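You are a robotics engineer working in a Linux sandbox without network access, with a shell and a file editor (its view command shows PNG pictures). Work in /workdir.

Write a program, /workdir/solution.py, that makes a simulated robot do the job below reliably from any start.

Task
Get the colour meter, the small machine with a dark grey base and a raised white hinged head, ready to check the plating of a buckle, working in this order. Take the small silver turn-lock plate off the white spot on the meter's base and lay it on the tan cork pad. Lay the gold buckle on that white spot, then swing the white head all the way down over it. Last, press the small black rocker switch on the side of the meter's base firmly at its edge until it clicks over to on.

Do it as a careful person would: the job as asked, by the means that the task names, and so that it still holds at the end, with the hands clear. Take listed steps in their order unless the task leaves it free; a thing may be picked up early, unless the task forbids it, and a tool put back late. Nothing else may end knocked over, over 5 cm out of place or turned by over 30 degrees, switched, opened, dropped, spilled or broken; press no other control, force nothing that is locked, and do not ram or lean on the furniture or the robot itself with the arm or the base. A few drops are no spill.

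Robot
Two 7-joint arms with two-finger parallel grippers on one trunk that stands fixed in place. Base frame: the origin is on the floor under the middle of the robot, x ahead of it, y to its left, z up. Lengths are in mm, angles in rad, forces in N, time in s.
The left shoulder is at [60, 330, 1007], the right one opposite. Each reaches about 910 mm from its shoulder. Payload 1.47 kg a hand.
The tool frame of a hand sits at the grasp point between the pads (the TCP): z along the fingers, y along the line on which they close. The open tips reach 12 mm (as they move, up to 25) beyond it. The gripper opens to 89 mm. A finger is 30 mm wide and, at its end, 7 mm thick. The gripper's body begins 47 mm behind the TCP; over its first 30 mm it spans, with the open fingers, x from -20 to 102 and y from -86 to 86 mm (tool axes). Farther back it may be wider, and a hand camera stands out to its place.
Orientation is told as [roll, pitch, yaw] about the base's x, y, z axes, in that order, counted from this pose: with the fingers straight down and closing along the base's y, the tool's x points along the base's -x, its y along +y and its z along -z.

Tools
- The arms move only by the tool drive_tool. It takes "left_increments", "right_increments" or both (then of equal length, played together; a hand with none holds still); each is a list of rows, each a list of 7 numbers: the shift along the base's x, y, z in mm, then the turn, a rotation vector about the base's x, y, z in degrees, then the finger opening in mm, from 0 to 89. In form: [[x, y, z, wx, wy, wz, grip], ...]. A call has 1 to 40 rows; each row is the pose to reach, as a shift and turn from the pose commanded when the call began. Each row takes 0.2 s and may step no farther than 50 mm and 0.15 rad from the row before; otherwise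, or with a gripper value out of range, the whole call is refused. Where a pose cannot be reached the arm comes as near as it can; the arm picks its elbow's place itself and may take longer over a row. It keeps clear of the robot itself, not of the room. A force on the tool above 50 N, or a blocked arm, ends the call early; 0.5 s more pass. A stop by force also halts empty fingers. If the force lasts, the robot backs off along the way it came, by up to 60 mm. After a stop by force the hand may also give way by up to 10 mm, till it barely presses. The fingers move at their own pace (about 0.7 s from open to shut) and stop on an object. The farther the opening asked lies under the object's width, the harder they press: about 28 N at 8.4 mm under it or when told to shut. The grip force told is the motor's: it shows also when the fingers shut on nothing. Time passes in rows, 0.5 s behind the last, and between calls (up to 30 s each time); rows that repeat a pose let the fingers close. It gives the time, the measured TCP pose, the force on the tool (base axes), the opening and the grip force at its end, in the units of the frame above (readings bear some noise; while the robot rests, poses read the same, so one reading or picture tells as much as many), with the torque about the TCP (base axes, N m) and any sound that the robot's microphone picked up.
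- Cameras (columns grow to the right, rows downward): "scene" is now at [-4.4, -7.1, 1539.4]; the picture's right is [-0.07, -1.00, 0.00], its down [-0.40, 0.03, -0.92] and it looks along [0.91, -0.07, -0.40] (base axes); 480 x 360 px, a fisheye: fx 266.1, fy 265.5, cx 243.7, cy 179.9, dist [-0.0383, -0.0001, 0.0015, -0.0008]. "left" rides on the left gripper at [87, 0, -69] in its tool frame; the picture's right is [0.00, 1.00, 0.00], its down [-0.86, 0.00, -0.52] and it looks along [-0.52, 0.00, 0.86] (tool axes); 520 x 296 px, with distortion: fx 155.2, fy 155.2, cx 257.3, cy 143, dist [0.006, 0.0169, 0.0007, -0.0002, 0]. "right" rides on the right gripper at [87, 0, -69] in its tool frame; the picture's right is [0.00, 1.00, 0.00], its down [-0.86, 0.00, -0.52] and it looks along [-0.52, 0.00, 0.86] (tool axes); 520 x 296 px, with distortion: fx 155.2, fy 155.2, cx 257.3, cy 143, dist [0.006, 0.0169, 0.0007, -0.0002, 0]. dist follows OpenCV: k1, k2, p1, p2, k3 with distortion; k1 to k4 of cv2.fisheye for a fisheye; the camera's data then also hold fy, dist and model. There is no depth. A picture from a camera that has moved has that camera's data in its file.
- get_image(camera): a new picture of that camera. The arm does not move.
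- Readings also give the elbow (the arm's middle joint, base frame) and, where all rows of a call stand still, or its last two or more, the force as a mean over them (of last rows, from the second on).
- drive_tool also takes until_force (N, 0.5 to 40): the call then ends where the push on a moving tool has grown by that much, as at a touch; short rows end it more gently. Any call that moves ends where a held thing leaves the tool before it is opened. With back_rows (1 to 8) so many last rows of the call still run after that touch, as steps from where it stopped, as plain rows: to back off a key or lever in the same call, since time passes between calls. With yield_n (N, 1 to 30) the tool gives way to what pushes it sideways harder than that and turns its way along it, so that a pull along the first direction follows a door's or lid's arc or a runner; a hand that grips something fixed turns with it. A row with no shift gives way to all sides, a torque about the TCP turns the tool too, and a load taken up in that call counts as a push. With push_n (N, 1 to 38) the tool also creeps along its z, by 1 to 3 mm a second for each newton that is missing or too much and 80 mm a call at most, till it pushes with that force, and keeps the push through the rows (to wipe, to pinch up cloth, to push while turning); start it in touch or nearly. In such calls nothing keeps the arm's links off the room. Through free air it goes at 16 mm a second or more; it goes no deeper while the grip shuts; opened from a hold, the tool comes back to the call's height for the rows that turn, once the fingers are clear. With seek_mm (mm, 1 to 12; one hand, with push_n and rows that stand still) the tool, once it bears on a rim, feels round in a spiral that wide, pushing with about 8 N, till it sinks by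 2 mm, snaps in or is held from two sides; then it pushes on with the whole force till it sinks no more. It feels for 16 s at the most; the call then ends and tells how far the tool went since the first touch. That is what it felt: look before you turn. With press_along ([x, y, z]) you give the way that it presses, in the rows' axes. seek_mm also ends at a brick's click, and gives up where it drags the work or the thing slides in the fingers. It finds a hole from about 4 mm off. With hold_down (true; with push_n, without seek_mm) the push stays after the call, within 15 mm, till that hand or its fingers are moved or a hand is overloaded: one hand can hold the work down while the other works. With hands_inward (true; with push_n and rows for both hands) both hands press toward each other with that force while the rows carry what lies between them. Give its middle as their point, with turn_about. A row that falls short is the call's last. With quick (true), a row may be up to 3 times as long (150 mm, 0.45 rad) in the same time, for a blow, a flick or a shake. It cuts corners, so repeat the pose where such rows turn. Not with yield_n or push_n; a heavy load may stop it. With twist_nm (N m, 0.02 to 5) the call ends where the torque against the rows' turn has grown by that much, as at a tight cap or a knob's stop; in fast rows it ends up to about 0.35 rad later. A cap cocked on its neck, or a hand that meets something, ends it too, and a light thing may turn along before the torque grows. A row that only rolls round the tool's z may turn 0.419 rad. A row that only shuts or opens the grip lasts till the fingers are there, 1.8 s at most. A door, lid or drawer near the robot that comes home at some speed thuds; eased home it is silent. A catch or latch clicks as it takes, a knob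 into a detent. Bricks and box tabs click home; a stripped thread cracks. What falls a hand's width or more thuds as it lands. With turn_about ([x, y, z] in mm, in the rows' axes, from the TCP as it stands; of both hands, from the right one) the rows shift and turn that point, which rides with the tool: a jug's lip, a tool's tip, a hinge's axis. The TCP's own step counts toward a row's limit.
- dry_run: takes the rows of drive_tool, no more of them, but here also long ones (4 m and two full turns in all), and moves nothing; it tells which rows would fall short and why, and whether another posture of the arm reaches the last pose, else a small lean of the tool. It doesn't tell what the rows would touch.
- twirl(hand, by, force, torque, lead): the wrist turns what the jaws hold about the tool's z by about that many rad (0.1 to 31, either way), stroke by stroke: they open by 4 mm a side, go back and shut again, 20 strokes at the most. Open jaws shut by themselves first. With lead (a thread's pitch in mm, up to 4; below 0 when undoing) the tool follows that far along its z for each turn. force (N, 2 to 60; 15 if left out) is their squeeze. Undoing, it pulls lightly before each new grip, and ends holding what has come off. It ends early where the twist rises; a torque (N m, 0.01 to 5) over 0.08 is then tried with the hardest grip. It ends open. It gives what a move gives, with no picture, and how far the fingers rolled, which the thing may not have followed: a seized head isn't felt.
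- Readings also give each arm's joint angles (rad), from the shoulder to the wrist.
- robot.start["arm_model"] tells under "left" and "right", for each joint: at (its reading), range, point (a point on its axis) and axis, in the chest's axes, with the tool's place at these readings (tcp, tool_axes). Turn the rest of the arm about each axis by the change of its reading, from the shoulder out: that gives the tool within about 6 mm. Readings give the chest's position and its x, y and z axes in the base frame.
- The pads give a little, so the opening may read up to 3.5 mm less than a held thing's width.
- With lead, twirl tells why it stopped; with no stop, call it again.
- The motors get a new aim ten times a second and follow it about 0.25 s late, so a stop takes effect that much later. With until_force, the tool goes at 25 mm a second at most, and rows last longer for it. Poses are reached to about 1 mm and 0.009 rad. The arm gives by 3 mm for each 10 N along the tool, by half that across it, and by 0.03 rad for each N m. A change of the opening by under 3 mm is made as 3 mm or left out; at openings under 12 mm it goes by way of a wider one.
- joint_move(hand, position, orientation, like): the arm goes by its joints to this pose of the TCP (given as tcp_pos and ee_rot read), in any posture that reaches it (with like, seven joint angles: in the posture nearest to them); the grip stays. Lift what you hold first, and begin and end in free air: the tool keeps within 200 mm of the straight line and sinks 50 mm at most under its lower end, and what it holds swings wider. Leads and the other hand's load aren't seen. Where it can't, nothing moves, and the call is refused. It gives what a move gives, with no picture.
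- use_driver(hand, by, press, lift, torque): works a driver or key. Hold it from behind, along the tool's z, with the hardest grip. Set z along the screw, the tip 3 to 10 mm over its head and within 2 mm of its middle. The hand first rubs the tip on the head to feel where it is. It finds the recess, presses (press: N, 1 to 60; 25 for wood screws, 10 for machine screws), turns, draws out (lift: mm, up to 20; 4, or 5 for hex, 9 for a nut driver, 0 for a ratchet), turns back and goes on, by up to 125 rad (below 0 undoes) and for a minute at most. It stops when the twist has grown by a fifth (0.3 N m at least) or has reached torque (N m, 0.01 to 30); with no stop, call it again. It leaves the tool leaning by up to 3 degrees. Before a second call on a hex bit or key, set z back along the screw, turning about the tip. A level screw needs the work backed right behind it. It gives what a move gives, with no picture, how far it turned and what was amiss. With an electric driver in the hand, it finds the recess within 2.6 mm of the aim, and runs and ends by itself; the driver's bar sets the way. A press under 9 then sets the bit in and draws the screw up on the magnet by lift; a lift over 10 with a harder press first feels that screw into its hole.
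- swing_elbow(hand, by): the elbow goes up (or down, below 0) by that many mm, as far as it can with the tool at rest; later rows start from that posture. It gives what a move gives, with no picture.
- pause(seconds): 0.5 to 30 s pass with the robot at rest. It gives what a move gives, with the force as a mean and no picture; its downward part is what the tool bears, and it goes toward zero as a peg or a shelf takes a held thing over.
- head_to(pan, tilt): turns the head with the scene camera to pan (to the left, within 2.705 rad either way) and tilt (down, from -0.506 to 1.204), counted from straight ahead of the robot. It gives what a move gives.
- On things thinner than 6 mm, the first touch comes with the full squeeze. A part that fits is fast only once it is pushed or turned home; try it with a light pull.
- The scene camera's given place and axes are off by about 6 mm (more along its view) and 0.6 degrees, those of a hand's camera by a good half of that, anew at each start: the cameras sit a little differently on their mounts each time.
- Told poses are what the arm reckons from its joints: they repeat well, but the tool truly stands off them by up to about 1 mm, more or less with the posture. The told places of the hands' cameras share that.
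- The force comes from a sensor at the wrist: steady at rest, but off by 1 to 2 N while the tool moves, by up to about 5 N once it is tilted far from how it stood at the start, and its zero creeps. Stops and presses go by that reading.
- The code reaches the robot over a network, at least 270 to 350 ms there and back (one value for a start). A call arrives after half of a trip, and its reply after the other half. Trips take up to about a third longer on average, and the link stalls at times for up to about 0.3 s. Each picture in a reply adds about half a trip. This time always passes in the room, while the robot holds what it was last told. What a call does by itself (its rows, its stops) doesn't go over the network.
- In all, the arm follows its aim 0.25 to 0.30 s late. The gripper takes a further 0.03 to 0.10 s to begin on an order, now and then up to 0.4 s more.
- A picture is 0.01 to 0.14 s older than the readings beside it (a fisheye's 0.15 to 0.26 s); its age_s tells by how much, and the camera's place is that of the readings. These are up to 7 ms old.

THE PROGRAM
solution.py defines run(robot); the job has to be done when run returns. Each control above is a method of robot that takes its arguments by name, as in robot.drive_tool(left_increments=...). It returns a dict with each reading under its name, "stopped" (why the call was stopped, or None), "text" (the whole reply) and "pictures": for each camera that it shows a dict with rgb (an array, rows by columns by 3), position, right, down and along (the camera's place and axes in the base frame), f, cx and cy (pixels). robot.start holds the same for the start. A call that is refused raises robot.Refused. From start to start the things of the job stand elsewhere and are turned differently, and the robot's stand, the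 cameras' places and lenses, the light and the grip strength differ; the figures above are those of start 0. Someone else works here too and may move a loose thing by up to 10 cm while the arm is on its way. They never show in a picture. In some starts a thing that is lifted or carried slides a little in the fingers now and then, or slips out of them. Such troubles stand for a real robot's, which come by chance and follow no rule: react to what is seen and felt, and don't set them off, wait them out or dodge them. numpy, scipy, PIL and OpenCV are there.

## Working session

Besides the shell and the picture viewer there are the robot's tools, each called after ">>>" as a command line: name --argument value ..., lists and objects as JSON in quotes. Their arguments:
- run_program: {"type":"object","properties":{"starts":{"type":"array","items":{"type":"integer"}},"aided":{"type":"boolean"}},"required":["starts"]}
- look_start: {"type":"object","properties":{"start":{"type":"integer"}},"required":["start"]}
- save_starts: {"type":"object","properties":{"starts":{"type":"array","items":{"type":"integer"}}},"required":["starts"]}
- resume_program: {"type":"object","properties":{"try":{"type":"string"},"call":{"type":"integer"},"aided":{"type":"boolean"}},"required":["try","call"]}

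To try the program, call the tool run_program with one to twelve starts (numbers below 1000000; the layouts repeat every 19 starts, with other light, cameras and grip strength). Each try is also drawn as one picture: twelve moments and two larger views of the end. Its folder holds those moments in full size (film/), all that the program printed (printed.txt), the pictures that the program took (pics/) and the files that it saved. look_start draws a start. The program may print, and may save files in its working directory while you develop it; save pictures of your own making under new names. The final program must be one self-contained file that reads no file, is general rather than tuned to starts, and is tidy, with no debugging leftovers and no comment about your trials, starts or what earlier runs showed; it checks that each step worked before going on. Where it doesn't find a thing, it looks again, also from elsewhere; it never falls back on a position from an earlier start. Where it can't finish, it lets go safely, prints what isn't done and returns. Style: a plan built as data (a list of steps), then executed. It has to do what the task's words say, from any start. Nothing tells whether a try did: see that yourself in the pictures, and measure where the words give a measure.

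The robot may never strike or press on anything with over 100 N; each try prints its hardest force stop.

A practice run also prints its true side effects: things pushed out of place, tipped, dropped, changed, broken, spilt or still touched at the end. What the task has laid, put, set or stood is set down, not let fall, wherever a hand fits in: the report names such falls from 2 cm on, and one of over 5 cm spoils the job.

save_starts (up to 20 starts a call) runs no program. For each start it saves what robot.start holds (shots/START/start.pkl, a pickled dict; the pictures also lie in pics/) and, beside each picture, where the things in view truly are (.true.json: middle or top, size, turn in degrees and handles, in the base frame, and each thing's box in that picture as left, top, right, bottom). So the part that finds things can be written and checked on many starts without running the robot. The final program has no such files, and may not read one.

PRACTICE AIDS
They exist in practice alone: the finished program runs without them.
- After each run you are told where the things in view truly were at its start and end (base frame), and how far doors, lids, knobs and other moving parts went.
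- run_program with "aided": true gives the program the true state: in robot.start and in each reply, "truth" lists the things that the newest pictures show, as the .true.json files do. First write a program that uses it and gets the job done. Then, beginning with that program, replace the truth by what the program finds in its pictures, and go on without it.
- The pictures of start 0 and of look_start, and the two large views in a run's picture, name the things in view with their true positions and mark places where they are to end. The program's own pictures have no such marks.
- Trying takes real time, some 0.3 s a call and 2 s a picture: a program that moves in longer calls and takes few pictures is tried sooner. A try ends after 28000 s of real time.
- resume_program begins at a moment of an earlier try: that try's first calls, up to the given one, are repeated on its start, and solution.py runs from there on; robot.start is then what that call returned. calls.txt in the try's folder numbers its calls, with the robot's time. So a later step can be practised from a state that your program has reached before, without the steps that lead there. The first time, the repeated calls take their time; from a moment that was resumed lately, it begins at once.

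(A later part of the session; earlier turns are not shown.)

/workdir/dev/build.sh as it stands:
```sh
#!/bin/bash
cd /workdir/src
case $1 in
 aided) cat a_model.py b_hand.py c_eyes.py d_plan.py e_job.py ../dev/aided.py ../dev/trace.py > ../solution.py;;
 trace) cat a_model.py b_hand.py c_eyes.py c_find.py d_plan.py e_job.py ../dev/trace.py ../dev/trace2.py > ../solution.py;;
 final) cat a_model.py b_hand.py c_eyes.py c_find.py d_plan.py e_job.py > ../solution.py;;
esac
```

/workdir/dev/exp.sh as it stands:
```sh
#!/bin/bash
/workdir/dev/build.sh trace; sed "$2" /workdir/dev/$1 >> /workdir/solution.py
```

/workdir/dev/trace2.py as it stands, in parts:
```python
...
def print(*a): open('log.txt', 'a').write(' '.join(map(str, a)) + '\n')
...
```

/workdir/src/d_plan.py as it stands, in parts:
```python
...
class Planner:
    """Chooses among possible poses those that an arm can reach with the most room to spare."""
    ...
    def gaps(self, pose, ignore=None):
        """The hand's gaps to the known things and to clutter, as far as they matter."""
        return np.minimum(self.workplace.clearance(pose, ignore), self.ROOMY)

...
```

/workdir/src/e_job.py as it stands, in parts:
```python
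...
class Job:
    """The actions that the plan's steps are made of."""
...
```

>>> run_program --starts '[201,202,203,204,205,206,207,208,209,210]'

```text
start 201: the program ran to its end; ended at 159 s after 67 calls; force stops 0; side effects: none; picture: runs/037_start201/film.png
truly, at the start (base frame, mm): turn-lock plate middle [685.0, 50.0, 1033.0], turned -90.0 degrees; cork pad middle [676.0, -293.0, 1004.0], turned -166.0 degrees; buckle middle [701.0, 217.0, 1002.0], turned -70.0 degrees; colour meter stage top [685.0, 50.0, 1025.0], turned 180.0 degrees; colour meter head middle [751.0, 50.0, 1148.0], turned to 64.5 degrees (shut 0.0, open 65.0)
truly, at the end (base frame, mm): turn-lock plate middle [677.0, -293.0, 1016.0], turned -101.0 degrees; cork pad middle [676.0, -293.0, 1004.0], turned -166.0 degrees; buckle middle [684.0, 49.0, 1027.0], turned -91.0 degrees; colour meter head middle [712.0, 50.0, 1077.0], turned to 1.9 degrees (shut 0.0, open 65.0); colour meter switch middle [730.0, -26.0, 1013.0], turned to 7.0 degrees (shut -7.0, open 7.0)
truly, parts that move: colour meter head turns from 0 (shut) to 65 (open) degrees: 64.5 at the start, 1.8 to 64.5 on the way, 1.9 at the end; counting scale tare key slides from 0 (shut) to 2 (open) mm: -0 at the start, -0 to -0 on the way, -0 at the end; sample key slides from 0 (shut) to 2 (open) mm: -0 at the start, -0 to -0 on the way, -0 at the end; colour meter switch turns from -7 (shut) to 7 (open) degrees: -7 at the start, -7 to 7 on the way, 7 at the end
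Done: look over the bench.
Done: lay the turn-lock plate on the cork pad.
Done: lay the buckle on the white spot.
Done: swing the head down over the buckle.
Done: press the rocker switch on.
Done: take the hands clear.

start 202: the program ran to its end; ended at 175 s after 69 calls; force stops 0; side effects: none; picture: runs/037_start202/film.png
truly, at the start (base frame, mm): turn-lock plate middle [685.0, 0.0, 1033.0], turned -90.0 degrees; cork pad middle [790.0, -159.0, 1004.0], turned -92.0 degrees; buckle middle [575.0, 315.0, 1002.0], turned -19.0 degrees; colour meter stage top [685.0, 0.0, 1025.0], turned 180.0 degrees; colour meter head middle [751.0, 0.0, 1148.0], turned to 64.5 degrees (shut 0.0, open 65.0)
truly, at the end (base frame, mm): turn-lock plate middle [789.0, -161.0, 1016.0], turned -91.0 degrees; cork pad middle [790.0, -159.0, 1004.0], turned -92.0 degrees; buckle middle [681.0, 1.0, 1027.0], turned -42.0 degrees; colour meter head middle [712.0, 0.0, 1077.0], turned to 2.0 degrees (shut 0.0, open 65.0); colour meter switch middle [730.0, -76.0, 1013.0], turned to 7.0 degrees (shut -7.0, open 7.0)
truly, parts that move: colour meter head turns from 0 (shut) to 65 (open) degrees: 64.5 at the start, 2 to 64.5 on the way, 2 at the end; counting scale tare key slides from 0 (shut) to 2 (open) mm: -0 at the start, -0 to -0 on the way, -0 at the end; sample key slides from 0 (shut) to 2 (open) mm: -0 at the start, -0 to -0 on the way, -0 at the end; colour meter switch turns from -7 (shut) to 7 (open) degrees: -7 at the start, -7 to 7 on the way, 7 at the end; counting scale pan slides from -2 (shut) to 12 (open) mm: 0.5 at the start, 0.5 to 0.5 on the way, 0.5 at the end
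Done: look over the bench.
Done: lay the turn-lock plate on the cork pad.
Done: lay the buckle on the white spot.
Done: swing the head down over the buckle.
Done: press the rocker switch on.
Done: take the hands clear.

start 203: the program ran to its end; ended at 194 s after 79 calls; force stops 0; side effects: none; picture: runs/037_start203/film.png
truly, at the start (base frame, mm): turn-lock plate middle [635.0, 50.0, 1033.0], turned -90.0 degrees; cork pad middle [703.0, -264.0, 1004.0], turned -143.0 degrees; buckle middle [734.0, 379.0, 1002.0], turned 139.0 degrees; colour meter stage top [635.0, 50.0, 1025.0], turned -180.0 degrees; colour meter head middle [701.0, 50.0, 1148.0], turned to 64.5 degrees (shut 0.0, open 65.0)
truly, at the end (base frame, mm): turn-lock plate middle [697.0, -261.0, 1016.0], turned -90.0 degrees; cork pad middle [703.0, -264.0, 1004.0], turned -143.0 degrees; buckle middle [634.0, 51.0, 1027.0], turned 89.0 degrees; colour meter stage top [635.0, 50.0, 1025.0], turned -180.0 degrees; colour meter head middle [662.0, 50.0, 1077.0], turned to 1.9 degrees (shut 0.0, open 65.0); colour meter switch middle [680.0, -26.0, 1013.0], turned to 7.0 degrees (shut -7.0, open 7.0)
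truly, parts that move: colour meter head turns from 0 (shut) to 65 (open) degrees: 64.5 at the start, 1.9 to 64.5 on the way, 1.9 at the end; counting scale tare key slides from 0 (shut) to 2 (open) mm: -0 at the start, -0 to -0 on the way, -0 at the end; sample key slides from 0 (shut) to 2 (open) mm: -0 at the start, -0 to -0 on the way, -0 at the end; colour meter switch turns from -7 (shut) to 7 (open) degrees: -7 at the start, -7 to 7 on the way, 7 at the end; counting scale pan slides from -2 (shut) to 12 (open) mm: 0.5 at the start, 0.5 to 0.5 on the way, 0.5 at the end
Done: look over the bench.
Done: lay the turn-lock plate on the cork pad.
Done: lay the buckle on the white spot.
Done: swing the head down over the buckle.
Done: press the rocker switch on.
Done: take the hands clear.

start 204: the program ran to its end; ended at 199 s after 79 calls; force stops 0; side effects: none; picture: runs/037_start204/film.png
truly, at the start (base frame, mm): turn-lock plate middle [685.0, 100.0, 1033.0], turned -90.0 degrees; cork pad middle [716.0, -202.0, 1004.0], turned 6.0 degrees; buckle middle [565.0, 587.0, 1002.0], turned -78.0 degrees; colour meter stage top [685.0, 100.0, 1025.0], turned -180.0 degrees; colour meter head middle [751.0, 100.0, 1148.0], turned to 64.5 degrees (shut 0.0, open 65.0)
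truly, at the end (base frame, mm): turn-lock plate middle [717.0, -201.0, 1016.0], turned -91.0 degrees; cork pad middle [716.0, -202.0, 1004.0], turned 6.0 degrees; buckle middle [685.0, 98.0, 1027.0], turned -130.0 degrees; colour meter stage top [685.0, 101.0, 1025.0], turned -180.0 degrees; colour meter head middle [712.0, 101.0, 1077.0], turned to 1.9 degrees (shut 0.0, open 65.0); colour meter switch middle [730.0, 25.0, 1013.0], turned to 7.0 degrees (shut -7.0, open 7.0)
truly, parts that move: colour meter head turns from 0 (shut) to 65 (open) degrees: 64.5 at the start, 1.9 to 64.5 on the way, 1.9 at the end; colour meter switch turns from -7 (shut) to 7 (open) degrees: -7 at the start, -7 to 7 on the way, 7 at the end; counting scale pan slides from -2 (shut) to 12 (open) mm: 0.5 at the start, 0.5 to 0.5 on the way, 0.5 at the end; counting scale tare key slides from 0 (shut) to 2 (open) mm: -0 at the start, -0 to -0 on the way, -0 at the end; sample key slides from 0 (shut) to 2 (open) mm: -0 at the start, -0 to -0 on the way, -0 at the end
Done: look over the bench.
Done: lay the turn-lock plate on the cork pad.
Done: lay the buckle on the white spot.
Done: swing the head down over the buckle.
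Done: press the rocker switch on.
Done: take the hands clear.

start 205: the program ran to its end; ended at 172 s after 75 calls; force stops 0; side effects: none; picture: runs/037_start205/film.png
truly, at the start (base frame, mm): turn-lock plate middle [635.0, 50.0, 1033.0], turned -90.0 degrees; cork pad middle [744.0, -117.0, 1004.0], turned 40.0 degrees; buckle middle [517.0, 238.0, 1002.0], turned 22.0 degrees; colour meter stage top [635.0, 50.0, 1025.0], turned 180.0 degrees; colour meter head middle [701.0, 50.0, 1148.0], turned to 64.5 degrees (shut 0.0, open 65.0)
truly, at the end (base frame, mm): turn-lock plate middle [746.0, -121.0, 1016.0], turned -90.0 degrees; cork pad middle [744.0, -117.0, 1004.0], turned 40.0 degrees; buckle middle [633.0, 51.0, 1027.0], turned -2.0 degrees; colour meter stage top [635.0, 51.0, 1025.0], turned -180.0 degrees; colour meter head middle [662.0, 51.0, 1077.0], turned to 2.0 degrees (shut 0.0, open 65.0); colour meter switch middle [680.0, -25.0, 1013.0], turned to 7.0 degrees (shut -7.0, open 7.0)
truly, parts that move: colour meter head turns from 0 (shut) to 65 (open) degrees: 64.5 at the start, 2 to 64.5 on the way, 2 at the end; counting scale tare key slides from 0 (shut) to 2 (open) mm: -0 at the start, -0 to -0 on the way, -0 at the end; sample key slides from 0 (shut) to 2 (open) mm: -0 at the start, -0 to -0 on the way, -0 at the end; colour meter switch turns from -7 (shut) to 7 (open) degrees: -7 at the start, -7 to 7 on the way, 7 at the end
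Done: look over the bench.
Done: lay the turn-lock plate on the cork pad.
Done: lay the buckle on the white spot.
Done: swing the head down over the buckle.
Done: press the rocker switch on.
Done: take the hands clear.

start 206: the program ran to its end; ended at 156 s after 65 calls; force stops 0; side effects: none; picture: runs/037_start206/film.png
truly, at the start (base frame, mm): turn-lock plate middle [635.0, 50.0, 1033.0], turned -90.0 degrees; cork pad middle [781.0, -260.0, 1004.0], turned 146.0 degrees; buckle middle [698.0, 224.0, 1002.0], turned 19.0 degrees; colour meter stage top [635.0, 50.0, 1025.0], turned 180.0 degrees; colour meter head middle [701.0, 50.0, 1148.0], turned to 64.5 degrees (shut 0.0, open 65.0)
truly, at the end (base frame, mm): turn-lock plate middle [781.0, -261.0, 1016.0], turned -91.0 degrees; cork pad middle [781.0, -260.0, 1004.0], turned 146.0 degrees; buckle middle [631.0, 49.0, 1027.0], turned -1.0 degrees; colour meter stage top [635.0, 50.0, 1025.0], turned 180.0 degrees; colour meter head middle [662.0, 50.0, 1077.0], turned to 2.0 degrees (shut 0.0, open 65.0); colour meter switch middle [680.0, -26.0, 1013.0], turned to 7.0 degrees (shut -7.0, open 7.0)
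truly, parts that move: colour meter head turns from 0 (shut) to 65 (open) degrees: 64.5 at the start, 2 to 64.5 on the way, 2 at the end; counting scale tare key slides from 0 (shut) to 2 (open) mm: -0 at the start, -0 to -0 on the way, -0 at the end; sample key slides from 0 (shut) to 2 (open) mm: -0 at the start, -0 to -0 on the way, -0 at the end; colour meter switch turns from -7 (shut) to 7 (open) degrees: -7 at the start, -7 to 7 on the way, 7 at the end
Done: look over the bench.
Done: lay the turn-lock plate on the cork pad.
Done: lay the buckle on the white spot.
Done: swing the head down over the buckle.
Done: press the rocker switch on.
Done: take the hands clear.

start 207: the program ran to its end; ended at 179 s after 69 calls; force stops 0; side effects: none; picture: runs/037_start207/film.png
truly, at the start (base frame, mm): turn-lock plate middle [685.0, 0.0, 1033.0], turned -90.0 degrees; cork pad middle [823.0, -252.0, 1004.0], turned 91.0 degrees; buckle middle [668.0, 346.0, 1002.0], turned -35.0 degrees; colour meter stage top [685.0, 0.0, 1025.0], turned -180.0 degrees; colour meter head middle [751.0, 0.0, 1148.0], turned to 64.5 degrees (shut 0.0, open 65.0)
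truly, at the end (base frame, mm): turn-lock plate middle [821.0, -252.0, 1016.0], turned -90.0 degrees; cork pad middle [823.0, -252.0, 1004.0], turned 91.0 degrees; buckle middle [683.0, -2.0, 1027.0], turned -42.0 degrees; colour meter head middle [712.0, 0.0, 1077.0], turned to 2.0 degrees (shut 0.0, open 65.0); colour meter switch middle [730.0, -76.0, 1013.0], turned to 7.0 degrees (shut -7.0, open 7.0)
truly, parts that move: colour meter head turns from 0 (shut) to 65 (open) degrees: 64.5 at the start, 2 to 64.5 on the way, 2 at the end; counting scale tare key slides from 0 (shut) to 2 (open) mm: -0 at the start, -0 to -0 on the way, -0 at the end; sample key slides from 0 (shut) to 2 (open) mm: -0 at the start, -0 to -0 on the way, -0 at the end; colour meter switch turns from -7 (shut) to 7 (open) degrees: -7 at the start, -7 to 7 on the way, 7 at the end; counting scale pan slides from -2 (shut) to 12 (open) mm: 0.5 at the start, 0.5 to 0.5 on the way, 0.5 at the end
Done: look over the bench.
Done: lay the turn-lock plate on the cork pad.
Done: lay the buckle on the white spot.
Done: swing the head down over the buckle.
Done: press the rocker switch on.
Done: take the hands clear.

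start 208: the program ran to its end; ended at 182 s after 69 calls; force stops 0; side effects: none; picture: runs/037_start208/film.png
truly, at the start (base frame, mm): turn-lock plate middle [685.0, 50.0, 1033.0], turned -90.0 degrees; cork pad middle [735.0, -176.0, 1004.0], turned 19.0 degrees; buckle middle [659.0, 464.0, 1002.0], turned 36.0 degrees; colour meter stage top [685.0, 50.0, 1025.0], turned -180.0 degrees; colour meter head middle [751.0, 50.0, 1148.0], turned to 64.5 degrees (shut 0.0, open 65.0)
truly, at the end (base frame, mm): turn-lock plate middle [730.0, -174.0, 1016.0], turned -92.0 degrees; cork pad middle [735.0, -176.0, 1004.0], turned 19.0 degrees; buckle middle [684.0, 50.0, 1027.0], turned 1.0 degrees; colour meter stage top [685.0, 50.0, 1025.0], turned -180.0 degrees; colour meter head middle [712.0, 50.0, 1077.0], turned to 2.0 degrees (shut 0.0, open 65.0); colour meter switch middle [730.0, -26.0, 1013.0], turned to 7.0 degrees (shut -7.0, open 7.0)
truly, parts that move: colour meter head turns from 0 (shut) to 65 (open) degrees: 64.5 at the start, 2 to 64.5 on the way, 2 at the end; colour meter switch turns from -7 (shut) to 7 (open) degrees: -7 at the start, -7 to 7 on the way, 7 at the end; counting scale pan slides from -2 (shut) to 12 (open) mm: 0.5 at the start, 0.5 to 0.5 on the way, 0.5 at the end; counting scale tare key slides from 0 (shut) to 2 (open) mm: -0 at the start, -0 to -0 on the way, -0 at the end; sample key slides from 0 (shut) to 2 (open) mm: -0 at the start, -0 to -0 on the way, -0 at the end
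Done: look over the bench.
Done: lay the turn-lock plate on the cork pad.
Done: lay the buckle on the white spot.
Done: swing the head down over the buckle.
Done: press the rocker switch on.
Done: take the hands clear.

start 209: the program ran to its end; ended at 181 s after 69 calls; force stops 0; side effects: none; picture: runs/037_start209/film.png
truly, at the start (base frame, mm): turn-lock plate middle [735.0, 50.0, 1033.0], turned -90.0 degrees; cork pad middle [872.0, -211.0, 1004.0], turned 59.0 degrees; buckle middle [657.0, 418.0, 1002.0], turned -70.0 degrees; colour meter stage top [735.0, 50.0, 1025.0], turned 180.0 degrees; colour meter head middle [801.0, 50.0, 1148.0], turned to 64.5 degrees (shut 0.0, open 65.0)
truly, at the end (base frame, mm): turn-lock plate middle [867.0, -208.0, 1016.0], turned -90.0 degrees; cork pad middle [872.0, -211.0, 1004.0], turned 59.0 degrees; buckle middle [735.0, 51.0, 1027.0], turned -86.0 degrees; colour meter head middle [762.0, 51.0, 1077.0], turned to 1.9 degrees (shut 0.0, open 65.0); colour meter switch middle [780.0, -25.0, 1013.0], turned to 7.0 degrees (shut -7.0, open 7.0)
truly, parts that move: colour meter head turns from 0 (shut) to 65 (open) degrees: 64.5 at the start, 1.9 to 64.5 on the way, 1.9 at the end; colour meter switch turns from -7 (shut) to 7 (open) degrees: -7 at the start, -7 to 7 on the way, 7 at the end; counting scale pan slides from -2 (shut) to 12 (open) mm: 0.5 at the start, 0.5 to 0.5 on the way, 0.5 at the end; counting scale tare key slides from 0 (shut) to 2 (open) mm: -0 at the start, -0 to -0 on the way, -0 at the end; sample key slides from 0 (shut) to 2 (open) mm: -0 at the start, -0 to -0 on the way, -0 at the end
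Done: look over the bench.
Done: lay the turn-lock plate on the cork pad.
Done: lay the buckle on the white spot.
Done: swing the head down over the buckle.
Done: press the rocker switch on.
Done: take the hands clear.

start 210: the program ran to its end; ended at 187 s after 73 calls; force stops 0; side effects: none; picture: runs/037_start210/film.png
truly, at the start (base frame, mm): turn-lock plate middle [585.0, -50.0, 1033.0], turned -90.0 degrees; cork pad middle [520.0, -382.0, 1004.0], turned 103.0 degrees; buckle middle [683.0, 333.0, 1002.0], turned 75.0 degrees; colour meter stage top [585.0, -50.0, 1025.0], turned -180.0 degrees; colour meter head middle [651.0, -50.0, 1148.0], turned to 64.5 degrees (shut 0.0, open 65.0); counting scale tare key middle [553.0, 438.0, 1050.0], slid to -0.0 (shut 0.0, open 2.0); sample key middle [553.0, 466.0, 1050.0], slid to -0.0 (shut 0.0, open 2.0)
truly, at the end (base frame, mm): turn-lock plate middle [517.0, -382.0, 1016.0], turned -101.0 degrees; cork pad middle [520.0, -382.0, 1004.0], turned 103.0 degrees; buckle middle [583.0, -50.0, 1027.0], turned 0.0 degrees; colour meter head middle [612.0, -49.0, 1077.0], turned to 2.0 degrees (shut 0.0, open 65.0); colour meter switch middle [630.0, -125.0, 1013.0], turned to 7.0 degrees (shut -7.0, open 7.0); order sheet middle [650.0, -630.0, 1000.0], its own corners [[530.0, -767.0, 1000.0], [739.0, -789.0, 1000.0], [770.0, -493.0, 1000.0], [561.0, -471.0, 1000.0]], 100% lying open; counting scale middle [680.0, 570.0, 1040.0], turned -90.0 degrees; counting scale pan middle [708.0, 570.0, 1099.0], slid to 0.5 (shut -2.0, open 12.0)
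truly, parts that move: colour meter head turns from 0 (shut) to 65 (open) degrees: 64.5 at the start, 2 to 64.5 on the way, 2 at the end; counting scale tare key slides from 0 (shut) to 2 (open) mm: -0 at the start, -0 to -0 on the way, -0 at the end; sample key slides from 0 (shut) to 2 (open) mm: -0 at the start, -0 to -0 on the way, -0 at the end; counting scale pan slides from -2 (shut) to 12 (open) mm: 0.5 at the start, 0.5 to 0.5 on the way, 0.5 at the end; colour meter switch turns from -7 (shut) to 7 (open) degrees: -7 at the start, -7 to 7 on the way, 7 at the end
Done: look over the bench.
Done: lay the turn-lock plate on the cork pad.
Done: lay the buckle on the white spot.
Done: swing the head down over the buckle.
Done: press the rocker switch on.
Done: take the hands clear.
```

>>> run_program --starts '[211,212,213,214,215,216,217,218,219]'

```text
start 211: the program ran to its end; ended at 165 s after 67 calls; force stops 0; side effects: none; picture: runs/038_start211/film.png
truly, at the start (base frame, mm): turn-lock plate middle [635.0, 50.0, 1033.0], turned -90.0 degrees; cork pad middle [723.0, -112.0, 1004.0], turned 105.0 degrees; buckle middle [533.0, 200.0, 1002.0], turned -23.0 degrees; colour meter stage top [635.0, 50.0, 1025.0], turned -180.0 degrees; colour meter head middle [701.0, 50.0, 1148.0], turned to 64.5 degrees (shut 0.0, open 65.0)
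truly, at the end (base frame, mm): turn-lock plate middle [725.0, -118.0, 1016.0], turned -91.0 degrees; cork pad middle [723.0, -112.0, 1004.0], turned 105.0 degrees; buckle middle [635.0, 48.0, 1027.0], turned -45.0 degrees; colour meter head middle [662.0, 50.0, 1077.0], turned to 2.0 degrees (shut 0.0, open 65.0); colour meter switch middle [680.0, -25.0, 1013.0], turned to 7.0 degrees (shut -7.0, open 7.0)
truly, parts that move: colour meter head turns from 0 (shut) to 65 (open) degrees: 64.5 at the start, 2 to 64.5 on the way, 2 at the end; counting scale tare key slides from 0 (shut) to 2 (open) mm: -0 at the start, -0 to -0 on the way, -0 at the end; sample key slides from 0 (shut) to 2 (open) mm: -0 at the start, -0 to -0 on the way, -0 at the end; colour meter switch turns from -7 (shut) to 7 (open) degrees: -7 at the start, -7 to 7 on the way, 7 at the end
Done: look over the bench.
Done: lay the turn-lock plate on the cork pad.
Done: lay the buckle on the white spot.
Done: swing the head down over the buckle.
Done: press the rocker switch on.
Done: take the hands clear.

start 212: the program ran to its end; ended at 150 s after 66 calls; force stops 0; side effects: none; picture: runs/038_start212/film.png
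truly, at the start (base frame, mm): turn-lock plate middle [735.0, 50.0, 1033.0], turned -90.0 degrees; cork pad middle [772.0, -286.0, 1004.0], turned 69.0 degrees; buckle middle [611.0, 164.0, 1002.0], turned -163.0 degrees; colour meter stage top [735.0, 50.0, 1025.0], turned 180.0 degrees; colour meter head middle [801.0, 50.0, 1148.0], turned to 64.5 degrees (shut 0.0, open 65.0)
truly, at the end (base frame, mm): turn-lock plate middle [771.0, -283.0, 1016.0], turned -90.0 degrees; cork pad middle [772.0, -286.0, 1004.0], turned 69.0 degrees; buckle middle [731.0, 50.0, 1027.0], turned -179.0 degrees; colour meter head middle [762.0, 50.0, 1077.0], turned to 1.9 degrees (shut 0.0, open 65.0); colour meter switch middle [780.0, -26.0, 1013.0], turned to 7.0 degrees (shut -7.0, open 7.0)
truly, parts that move: colour meter head turns from 0 (shut) to 65 (open) degrees: 64.5 at the start, 1.9 to 64.5 on the way, 1.9 at the end; counting scale tare key slides from 0 (shut) to 2 (open) mm: -0 at the start, -0 to -0 on the way, -0 at the end; sample key slides from 0 (shut) to 2 (open) mm: -0 at the start, -0 to -0 on the way, -0 at the end; colour meter switch turns from -7 (shut) to 7 (open) degrees: -7 at the start, -7 to 7 on the way, 7 at the end
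Done: look over the bench.
Done: lay the turn-lock plate on the cork pad.
Done: lay the buckle on the white spot.
Done: swing the head down over the buckle.
Done: press the rocker switch on.
Done: take the hands clear.

start 213: the program ran to its end; ended at 290 s after 119 calls; force stops 0; side effects: none; picture: runs/038_start213/film.png
truly, at the start (base frame, mm): turn-lock plate middle [685.0, 100.0, 1033.0], turned -90.0 degrees; cork pad middle [675.0, -172.0, 1004.0], turned -153.0 degrees; buckle middle [750.0, 217.0, 1002.0], turned -119.0 degrees; colour meter stage top [685.0, 100.0, 1025.0], turned 180.0 degrees; colour meter head middle [751.0, 100.0, 1148.0], turned to 64.5 degrees (shut 0.0, open 65.0)
truly, at the end (base frame, mm): turn-lock plate middle [676.0, -172.0, 1016.0], turned -90.0 degrees; cork pad middle [675.0, -172.0, 1004.0], turned -153.0 degrees; buckle middle [682.0, 98.0, 1027.0], turned -121.0 degrees; colour meter head middle [712.0, 100.0, 1077.0], turned to 1.8 degrees (shut 0.0, open 65.0); colour meter switch middle [730.0, 24.0, 1013.0], turned to 7.0 degrees (shut -7.0, open 7.0)
truly, parts that move: colour meter head turns from 0 (shut) to 65 (open) degrees: 64.5 at the start, 1.8 to 64.5 on the way, 1.8 at the end; counting scale tare key slides from 0 (shut) to 2 (open) mm: -0 at the start, -0 to -0 on the way, -0 at the end; sample key slides from 0 (shut) to 2 (open) mm: -0 at the start, -0 to -0 on the way, -0 at the end; colour meter switch turns from -7 (shut) to 7 (open) degrees: -7 at the start, -7 to 7 on the way, 7 at the end
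Done: look over the bench.
Done: lay the turn-lock plate on the cork pad.
Done: lay the buckle on the white spot.
Done: swing the head down over the buckle.
Done: press the rocker switch on.
Done: take the hands clear.

start 214: the program ran to its end; ended at 171 s after 67 calls; force stops 0; side effects: none; picture: runs/038_start214/film.png
truly, at the start (base frame, mm): turn-lock plate middle [635.0, 100.0, 1033.0], turned -90.0 degrees; cork pad middle [581.0, -88.0, 1004.0], turned -88.0 degrees; buckle middle [680.0, 232.0, 1002.0], turned 136.0 degrees; colour meter stage top [635.0, 100.0, 1025.0], turned -180.0 degrees; colour meter head middle [701.0, 100.0, 1148.0], turned to 64.5 degrees (shut 0.0, open 65.0); colour meter switch middle [680.0, 24.0, 1012.0], turned to -7.0 degrees (shut -7.0, open 7.0)
truly, at the end (base frame, mm): turn-lock plate middle [580.0, -89.0, 1016.0], turned -90.0 degrees; cork pad middle [581.0, -88.0, 1004.0], turned -88.0 degrees; buckle middle [632.0, 100.0, 1027.0], turned 150.0 degrees; colour meter stage top [635.0, 100.0, 1025.0], turned -180.0 degrees; colour meter head middle [662.0, 100.0, 1077.0], turned to 1.9 degrees (shut 0.0, open 65.0); colour meter switch middle [680.0, 24.0, 1013.0], turned to 7.0 degrees (shut -7.0, open 7.0)
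truly, parts that move: colour meter head turns from 0 (shut) to 65 (open) degrees: 64.5 at the start, 1.9 to 64.5 on the way, 1.9 at the end; colour meter switch turns from -7 (shut) to 7 (open) degrees: -7 at the start, -7 to 7 on the way, 7 at the end; counting scale tare key slides from 0 (shut) to 2 (open) mm: -0 at the start, -0 to -0 on the way, -0 at the end; sample key slides from 0 (shut) to 2 (open) mm: -0 at the start, -0 to -0 on the way, -0 at the end
Done: look over the bench.
Done: lay the turn-lock plate on the cork pad.
Done: lay the buckle on the white spot.
Done: swing the head down over the buckle.
Done: press the rocker switch on.
Done: take the hands clear.

start 215: the program ran to its end; ended at 195 s after 73 calls; force stops 0; side effects: none; picture: runs/038_start215/film.png
truly, at the start (base frame, mm): turn-lock plate middle [685.0, 100.0, 1033.0], turned -90.0 degrees; cork pad middle [599.0, -115.0, 1004.0], turned -18.0 degrees; buckle middle [684.0, 497.0, 1002.0], turned -10.0 degrees; colour meter stage top [685.0, 100.0, 1025.0], turned -180.0 degrees; colour meter head middle [751.0, 100.0, 1148.0], turned to 64.5 degrees (shut 0.0, open 65.0)
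truly, at the end (base frame, mm): turn-lock plate middle [596.0, -116.0, 1016.0], turned -89.0 degrees; cork pad middle [599.0, -115.0, 1004.0], turned -18.0 degrees; buckle middle [684.0, 100.0, 1027.0], turned -91.0 degrees; colour meter head middle [712.0, 100.0, 1077.0], turned to 1.9 degrees (shut 0.0, open 65.0); colour meter switch middle [730.0, 24.0, 1013.0], turned to 7.0 degrees (shut -7.0, open 7.0)
truly, parts that move: colour meter head turns from 0 (shut) to 65 (open) degrees: 64.5 at the start, 1.9 to 64.5 on the way, 1.9 at the end; counting scale tare key slides from 0 (shut) to 2 (open) mm: -0 at the start, -0 to -0 on the way, -0 at the end; sample key slides from 0 (shut) to 2 (open) mm: -0 at the start, -0 to -0 on the way, -0 at the end; colour meter switch turns from -7 (shut) to 7 (open) degrees: -7 at the start, -7 to 7 on the way, 7 at the end; counting scale pan slides from -2 (shut) to 12 (open) mm: 0.5 at the start, 0.5 to 0.5 on the way, 0.5 at the end
Done: look over the bench.
Done: lay the turn-lock plate on the cork pad.
Done: lay the buckle on the white spot.
Done: swing the head down over the buckle.
Done: press the rocker switch on.
Done: take the hands clear.

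start 216: the program ran to its end; ended at 218 s after 85 calls; force stops 0; side effects: none; picture: runs/038_start216/film.png
truly, at the start (base frame, mm): turn-lock plate middle [735.0, 100.0, 1033.0], turned -90.0 degrees; cork pad middle [699.0, -157.0, 1004.0], turned -138.0 degrees; buckle middle [695.0, 449.0, 1002.0], turned 53.0 degrees; colour meter stage top [735.0, 100.0, 1025.0], turned -180.0 degrees; colour meter head middle [801.0, 100.0, 1148.0], turned to 64.5 degrees (shut 0.0, open 65.0)
truly, at the end (base frame, mm): turn-lock plate middle [699.0, -157.0, 1016.0], turned -91.0 degrees; cork pad middle [699.0, -157.0, 1004.0], turned -138.0 degrees; buckle middle [733.0, 101.0, 1027.0], turned 49.0 degrees; colour meter head middle [761.0, 100.0, 1077.0], turned to 2.0 degrees (shut 0.0, open 65.0); colour meter switch middle [780.0, 24.0, 1013.0], turned to 7.0 degrees (shut -7.0, open 7.0)
truly, parts that move: colour meter head turns from 0 (shut) to 65 (open) degrees: 64.5 at the start, 2 to 64.5 on the way, 2 at the end; colour meter switch turns from -7 (shut) to 7 (open) degrees: -7 at the start, -7 to 7 on the way, 7 at the end; counting scale pan slides from -2 (shut) to 12 (open) mm: 0.5 at the start, 0.5 to 0.5 on the way, 0.5 at the end; counting scale tare key slides from 0 (shut) to 2 (open) mm: -0 at the start, -0 to -0 on the way, -0 at the end; sample key slides from 0 (shut) to 2 (open) mm: -0 at the start, -0 to -0 on the way, -0 at the end
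Done: look over the bench.
Done: lay the turn-lock plate on the cork pad.
Done: lay the buckle on the white spot.
Done: swing the head down over the buckle.
Done: press the rocker switch on.
Done: take the hands clear.

start 217: the program ran to its end; ended at 181 s after 69 calls; force stops 0; side effects: none; picture: runs/038_start217/film.png
truly, at the start (base frame, mm): turn-lock plate middle [685.0, 100.0, 1033.0], turned -90.0 degrees; cork pad middle [632.0, -61.0, 1004.0], turned -176.0 degrees; buckle middle [584.0, 499.0, 1002.0], turned 135.0 degrees; colour meter stage top [685.0, 100.0, 1025.0], turned -180.0 degrees; colour meter head middle [751.0, 100.0, 1148.0], turned to 64.5 degrees (shut 0.0, open 65.0)
truly, at the end (base frame, mm): turn-lock plate middle [633.0, -63.0, 1016.0], turned -93.0 degrees; cork pad middle [632.0, -61.0, 1004.0], turned -176.0 degrees; buckle middle [685.0, 97.0, 1027.0], turned 149.0 degrees; colour meter stage top [685.0, 101.0, 1025.0], turned -180.0 degrees; colour meter head middle [712.0, 101.0, 1077.0], turned to 1.9 degrees (shut 0.0, open 65.0); colour meter switch middle [730.0, 25.0, 1013.0], turned to 7.0 degrees (shut -7.0, open 7.0)
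truly, parts that move: colour meter head turns from 0 (shut) to 65 (open) degrees: 64.5 at the start, 1.9 to 64.5 on the way, 1.9 at the end; counting scale tare key slides from 0 (shut) to 2 (open) mm: -0 at the start, -0 to -0 on the way, -0 at the end; sample key slides from 0 (shut) to 2 (open) mm: -0 at the start, -0 to -0 on the way, -0 at the end; colour meter switch turns from -7 (shut) to 7 (open) degrees: -7 at the start, -7 to 7 on the way, 7 at the end; counting scale pan slides from -2 (shut) to 12 (open) mm: 0.5 at the start, 0.5 to 0.5 on the way, 0.5 at the end
Done: look over the bench.
Done: lay the turn-lock plate on the cork pad.
Done: lay the buckle on the white spot.
Done: swing the head down over the buckle.
Done: press the rocker switch on.
Done: take the hands clear.

start 218: the program ran to its end; ended at 249 s after 92 calls; force stops 0; side effects: none; picture: runs/038_start218/film.png
truly, at the start (base frame, mm): turn-lock plate middle [735.0, 50.0, 1033.0], turned -90.0 degrees; cork pad middle [719.0, -233.0, 1004.0], turned 13.0 degrees; buckle middle [687.0, 468.0, 1002.0], turned -43.0 degrees; colour meter stage top [735.0, 50.0, 1025.0], turned 180.0 degrees; colour meter head middle [801.0, 50.0, 1148.0], turned to 64.5 degrees (shut 0.0, open 65.0)
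truly, at the end (base frame, mm): turn-lock plate middle [722.0, -238.0, 1016.0], turned -169.0 degrees; cork pad middle [719.0, -233.0, 1004.0], turned 13.0 degrees; buckle middle [732.0, 49.0, 1027.0], turned -90.0 degrees; colour meter head middle [762.0, 50.0, 1077.0], turned to 1.8 degrees (shut 0.0, open 65.0); colour meter switch middle [780.0, -26.0, 1013.0], turned to 7.0 degrees (shut -7.0, open 7.0)
truly, parts that move: colour meter head turns from 0 (shut) to 65 (open) degrees: 64.5 at the start, 1.8 to 64.5 on the way, 1.8 at the end; colour meter switch turns from -7 (shut) to 7 (open) degrees: -7 at the start, -7 to 7 on the way, 7 at the end; counting scale pan slides from -2 (shut) to 12 (open) mm: 0.5 at the start, 0.5 to 0.5 on the way, 0.5 at the end; counting scale tare key slides from 0 (shut) to 2 (open) mm: -0 at the start, -0 to -0 on the way, -0 at the end; sample key slides from 0 (shut) to 2 (open) mm: -0 at the start, -0 to -0 on the way, -0 at the end
Done: look over the bench.
Done: lay the turn-lock plate on the cork pad.
Done: lay the buckle on the white spot.
Done: swing the head down over the buckle.
Done: press the rocker switch on.
Done: take the hands clear.

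start 219: the program ran to its end; ended at 165 s after 67 calls; force stops 0; side effects: none; picture: runs/038_start219/film.png
truly, at the start (base frame, mm): turn-lock plate middle [635.0, 50.0, 1033.0], turned -90.0 degrees; cork pad middle [697.0, -169.0, 1004.0], turned 16.0 degrees; buckle middle [622.0, 302.0, 1002.0], turned -19.0 degrees; colour meter stage top [635.0, 50.0, 1025.0], turned -180.0 degrees; colour meter head middle [701.0, 50.0, 1148.0], turned to 64.5 degrees (shut 0.0, open 65.0)
truly, at the end (base frame, mm): turn-lock plate middle [695.0, -172.0, 1016.0], turned -89.0 degrees; cork pad middle [697.0, -169.0, 1004.0], turned 16.0 degrees; buckle middle [634.0, 50.0, 1027.0], turned -41.0 degrees; colour meter stage top [635.0, 52.0, 1025.0], turned -180.0 degrees; colour meter head middle [662.0, 52.0, 1077.0], turned to 2.0 degrees (shut 0.0, open 65.0); colour meter switch middle [681.0, -24.0, 1013.0], turned to 7.0 degrees (shut -7.0, open 7.0)
truly, parts that move: colour meter head turns from 0 (shut) to 65 (open) degrees: 64.5 at the start, 2 to 64.5 on the way, 2 at the end; counting scale tare key slides from 0 (shut) to 2 (open) mm: -0 at the start, -0 to -0 on the way, -0 at the end; sample key slides from 0 (shut) to 2 (open) mm: -0 at the start, -0 to -0 on the way, -0 at the end; colour meter switch turns from -7 (shut) to 7 (open) degrees: -7 at the start, -7 to 7 on the way, 7 at the end; counting scale pan slides from -2 (shut) to 12 (open) mm: 0.5 at the start, 0.5 to 0.5 on the way, 0.5 at the end
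Done: look over the bench.
Done: lay the turn-lock plate on the cork pad.
Done: lay the buckle on the white spot.
Done: swing the head down over the buckle.
Done: press the rocker switch on.
Done: take the hands clear.
```

```bash
cd /workdir; ls runs/037_start203 runs/037_start203/pics | head -14; sed -n 1,24p runs/037_start203/calls.txt | cut -c1-140
```

```text
runs/037_start203:
calls.txt
film
film.png
pics
printed.txt
solution.py

runs/037_start203/pics:
000_left.json
000_left.png
000_right.json
000_right.png
000_scene.json
1 2.2 s joint_move
2 4.8 s joint_move
3 6.2 s head_to
4 6.6 s get_image
5 12.4 s joint_move
6 16.9 s drive_tool
7 17.2 s get_image
8 18.3 s get_image
9 19.1 s get_image
10 21.7 s drive_tool
11 22.0 s get_image
12 25.3 s drive_tool
13 27.7 s drive_tool
14 28.8 s drive_tool
15 30.3 s drive_tool
16 34.7 s drive_tool
17 35.1 s get_image
18 39.3 s drive_tool
19 40.4 s drive_tool
20 41.8 s drive_tool
21 43.9 s drive_tool
22 44.2 s get_image
23 45.1 s get_image
24 49.5 s drive_tool
```

```bash
cd /workdir; cmp solution.py dev/final_v2.py && echo same; python3 - <<'E'
import glob
for r in sorted(glob.glob('runs/03[78]*')):
    L=[l.split() for l in open(r+'/calls.txt') if l[0].isdigit()]
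    s=''.join({'drive_tool':'d','get_image':'I','joint_move':'J','head_to':'h'}[l[3]] for l in L)
    print(r[-3:],s[4:-22])
E
ls runs/038_start213/pics | grep png | tr '\n' ' '
```

```text
same
201 JdIIdIIdIdIdddddIddddIIdJdIIdIdddddIddddI
202 JdIIIdIdddddIddddIIdJdIIdJdIdIdddddIddddIId
203 JdIIIdIdddddIddddIIdJdIIdJdIdJdIddddddIIdIdddddIddddI
204 JdIIIdIddddddIIdIdddddIddddIIdJdIIdJdIdIdddddIddddIId
205 JdIIIdIdddddIddddIIdJdIIdIdIddddddIIdIdddddIddddI
206 JdIIIdIdddddIdIddddIIdJdIIdIdddddIddddI
207 JdIIIdIdddddIddddIIdJdIIdJdIdIdddddIddddIId
208 JdIIIdIdddddIddddIIdJdIIdJdIdJdIdddddIddddI
209 JdIIIdIdddddIddddIIdJdIIdJdIdJdIdddddIddddI
210 JdIIdJdIIdJdIdIdddddIddddIIdJdIIdIdIdddddIddddI
211 JdIIIdIdddddIddddIIdJdIIdJdIdddddIddddIId
212 JdIIIdIdddddIddddIIdJdIIdIdIdddddIddddII
213 JdIIdIIdIdIdddddIIdIdIddddddIIdIdddddIddddIIdJdIIdIdddddIIdJdIdIdIdddddIddddIIdIdddddIddddIId
214 JdIIIdIdddddIddddIIdJdIIdJdIdddddIddddIId
215 JdIIdIIdIdIdddddIddddIIdJdIIdJdIdJdIdddddIddddI
216 JdIIdIIdIdIddddddddIIdIdddddIddddIIdJdIIdJdIdIdddddIddddIId
217 JdIIIdIdddddIddddIIdJdIIdJdIdIdddddIddddIId
218 JdIIIdIddddddIIdJdIdIdIdIdJdIdddddIddddIIdJdIIdJdIdJdIdddddIddddII
219 JdIIIdIdddddIddddIIdJdIIdJdIdddddIddddIId
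000_left.png 000_right.png 000_scene.png 005_scene.png 010_right.png 011_right.png 014_right.png 015_right.png 018_right.png 021_right.png 029_right.png 031_right.png 034_right.png 036_right.png 045_right.png 047_right.png 049_right.png 057_right.png 063_right.png 064_right.png 070_left.png 071_left.png 074_left.png 082_left.png 083_left.png 089_left.png 091_left.png 093_left.png 101_left.png 106_left.png 107_left.png 110_left.png 117_left.png 122_left.png 123_left.png 136_left.png 139_right.png 
```

```bash
cd /workdir; python3 - <<'E'
import glob,re,cv2,numpy as np
o=[]
for r in sorted(glob.glob('runs/03[78]*')):
    L=[l.split() for l in open(r+'/calls.txt') if l[0].isdigit()]
    s=''.join({'drive_tool':'d','get_image':'I','joint_move':'J','head_to':'h'}[l[3]] for l in L); t=[float(l[1]) for l in L]
    pics=sorted(glob.glob(r+'/pics/*.png'))[3:]
    for m in re.finditer(r'(?<=I)d{5,8}(?=II)',s[:-20]):
        a,b=m.span(); k=s[:a].count('I')
        print(r[-3:],f't={t[a]:.0f}',np.diff(t[a-1:b]).round(1))
        pair=[cv2.imread(pics[j])[::-1,::-1][60:260,130:390] for j in (k-1,k+1)]
        im=np.ascontiguousarray(np.hstack(pair)); cv2.putText(im,f'{r[-3:]} t={t[a]:.0f}',(3,14),0,.5,(0,255,0),1); o.append(im)
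while len(o)%3: o.append(o[0]*0)
cv2.imwrite('pics/z.png',np.vstack([np.hstack(o[i:i+3]) for i in range(0,len(o),3)]))
E
```

```text
203 t=92 [3.3 2.3 1.1 2.1 4.9 1.9]
204 t=28 [3.3 2.4 1.1 1.4 3.2 2.1]
205 t=71 [3.2 2.3 1.1 1.6 3.8 2. ]
213 t=43 [3.9 2.3 5.6 2.  2.8]
213 t=73 [3.4 2.6 1.1 1.5 2.9 2. ]
213 t=130 [4.  2.4 5.6 1.4 2.1]
216 t=40 [4.5 2.3 2.1 1.9 1.8 1.3 1.5 2. ]
218 t=28 [3.4 2.5 1.1 1.5 2.8 2.2]
```

View /workdir/pics/z.png

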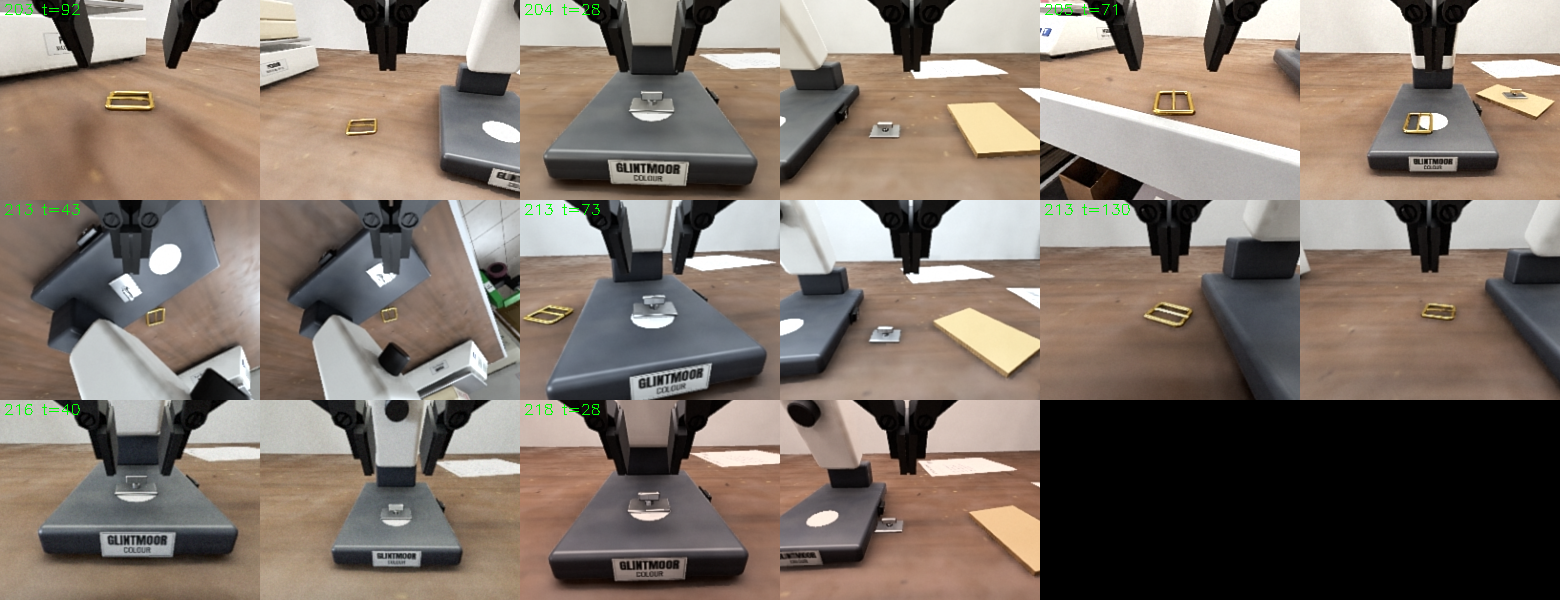

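```bash
cd /workdir/dev; cat > why.py <<'E'

_jc, _pc = Job.carry, Planner.carry
def _c(self, hand, goal):
    def pc(pl, h, joints, start, hold, targets):
        r = _pc(pl, h, joints, start, hold, targets)
        print('CARRY', r is not None, 'q', joints, 'margin', np.minimum(joints - h.chain.low, h.chain.high - joints).round(2), 'gaps', pl.gaps(start, hold.kind).round(), 'w', hold.width)
        return r
    Planner.carry = pc
    try: return _jc(self, hand, goal)
    finally: Planner.carry = _pc
Job.carry = _c
PLAN = PLAN[:2]
E
./exp.sh why.py 's/XX/XX/'
```

```text
(no output)
```

>>> run_program --starts '[216]' --aided true

```text
start 216: the program ran to its end; ended at 56 s after 27 calls; force stops 0; side effects: none; picture: runs/039_start216/film.png
truly, at the start (base frame, mm): turn-lock plate middle [735.0, 100.0, 1033.0], turned -90.0 degrees; cork pad middle [699.0, -157.0, 1004.0], turned -138.0 degrees; buckle middle [695.0, 449.0, 1002.0], turned 53.0 degrees; colour meter stage top [735.0, 100.0, 1025.0], turned -180.0 degrees; colour meter head middle [801.0, 100.0, 1148.0], turned to 64.5 degrees (shut 0.0, open 65.0)
truly, at the end (base frame, mm): turn-lock plate middle [700.0, -154.0, 1016.0], turned -88.0 degrees; cork pad middle [699.0, -157.0, 1004.0], turned -138.0 degrees; buckle middle [695.0, 449.0, 1002.0], turned 53.0 degrees; colour meter stage top [735.0, 100.0, 1025.0], turned 180.0 degrees; colour meter head middle [801.0, 100.0, 1148.0], turned to 64.3 degrees (shut 0.0, open 65.0); colour meter switch middle [780.0, 24.0, 1012.0], turned to -7.0 degrees (shut -7.0, open 7.0); colour meter middle [775.0, 100.0, 1037.0], turned -90.0 degrees; order sheet middle [800.0, -480.0, 1000.0], its own corners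 [[680.0, -617.0, 1000.0], [889.0, -639.0, 1000.0], [920.0, -343.0, 1000.0], [711.0, -321.0, 1000.0]], 100% lying open
truly, parts that move: colour meter head turns from 0 (shut) to 65 (open) degrees: 64.5 at the start, 64.3 to 64.5 on the way, 64.3 at the end; colour meter switch turns from -7 (shut) to 7 (open) degrees: -7 at the start, -7 to -7 on the way, -7 at the end
```

```bash
cd /workdir; cp dev/final_v2.py solution.py; cut -c1-200 runs/039_start216/log.txt | tail -18
```

```text
  [1] t=6.6  meter: 0.64 at [ 746  109 1025] -0 | rk pad: 0.91 at [ -30 -259  -25] 42 err [17  7  0] 0 | buckle: 0.37 at [-37 352 -25] 53 err [14 12  0] 0 (3.5s)
Done: look over the bench.
  [2] t=17.7 mount right [ 1.8  4.9 -0.9] (0.1s)
  [2] t=17.7 right  meter: 0.74 at [ 733  100 1023] -1 err [-2  0 -2] -1 (0.6s)
  [3] t=17.7 MISS right rk pad: 0.05 at [  81 -216  -25] 33 err [113  40  -2] -9 (0.2s)
  [4] t=23.4 right rk pad: 0.74 at [ -31 -254  -25] 42 err [ 1  3 -2] -0 (0.3s)
  [5] t=23.4 right  plate: 0.93 at [ -9 -13   0] 14 err [-11 -13  -2] -76 (0.6s)
   grasp right  az 14 tilt 35 roll -0 w 22 way 1 gaps [14. 25.] 0.3s
  [6] t=29.3 right  plate: 1.08 at [0 1 0] 87 err [-2  1 -2] -3 (0.7s)
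   grasp right  az -3 tilt 38 roll -0 w 33 way 1 gaps [14. 25.] 0.3s
  [7] t=32.5 right  plate: 1.25 at [2 1 0] 90 err [ 0  1 -2] -0 (0.7s)
  [7] t=42.1 felt 1.8 -> 999.4 (0.0s)
CARRY True q [ 0.606  0.99   0.284  0.538 -0.74   1.182 -2.25 ] margin [2.45 1.07 2.77 0.19 2.31 1.92 0.8 ] gaps [14. 25.] w 22.4
  [8] t=45.8 right rk pad: 0.71 at [ -32 -255  -25] 42 err [ 0  2 -1] -0 (0.2s)
  [9] t=54.8 right rk pad: 0.67 at [ -35 -256  -25] 42 err [-3  1 -1] -0 (0.4s)
  [10] t=54.8 right  plate: 0.92 at [ -35 -254  -17] 92 err [-4  0 -1] -0 (0.8s)
Done: lay the turn-lock plate on the cork pad.
```

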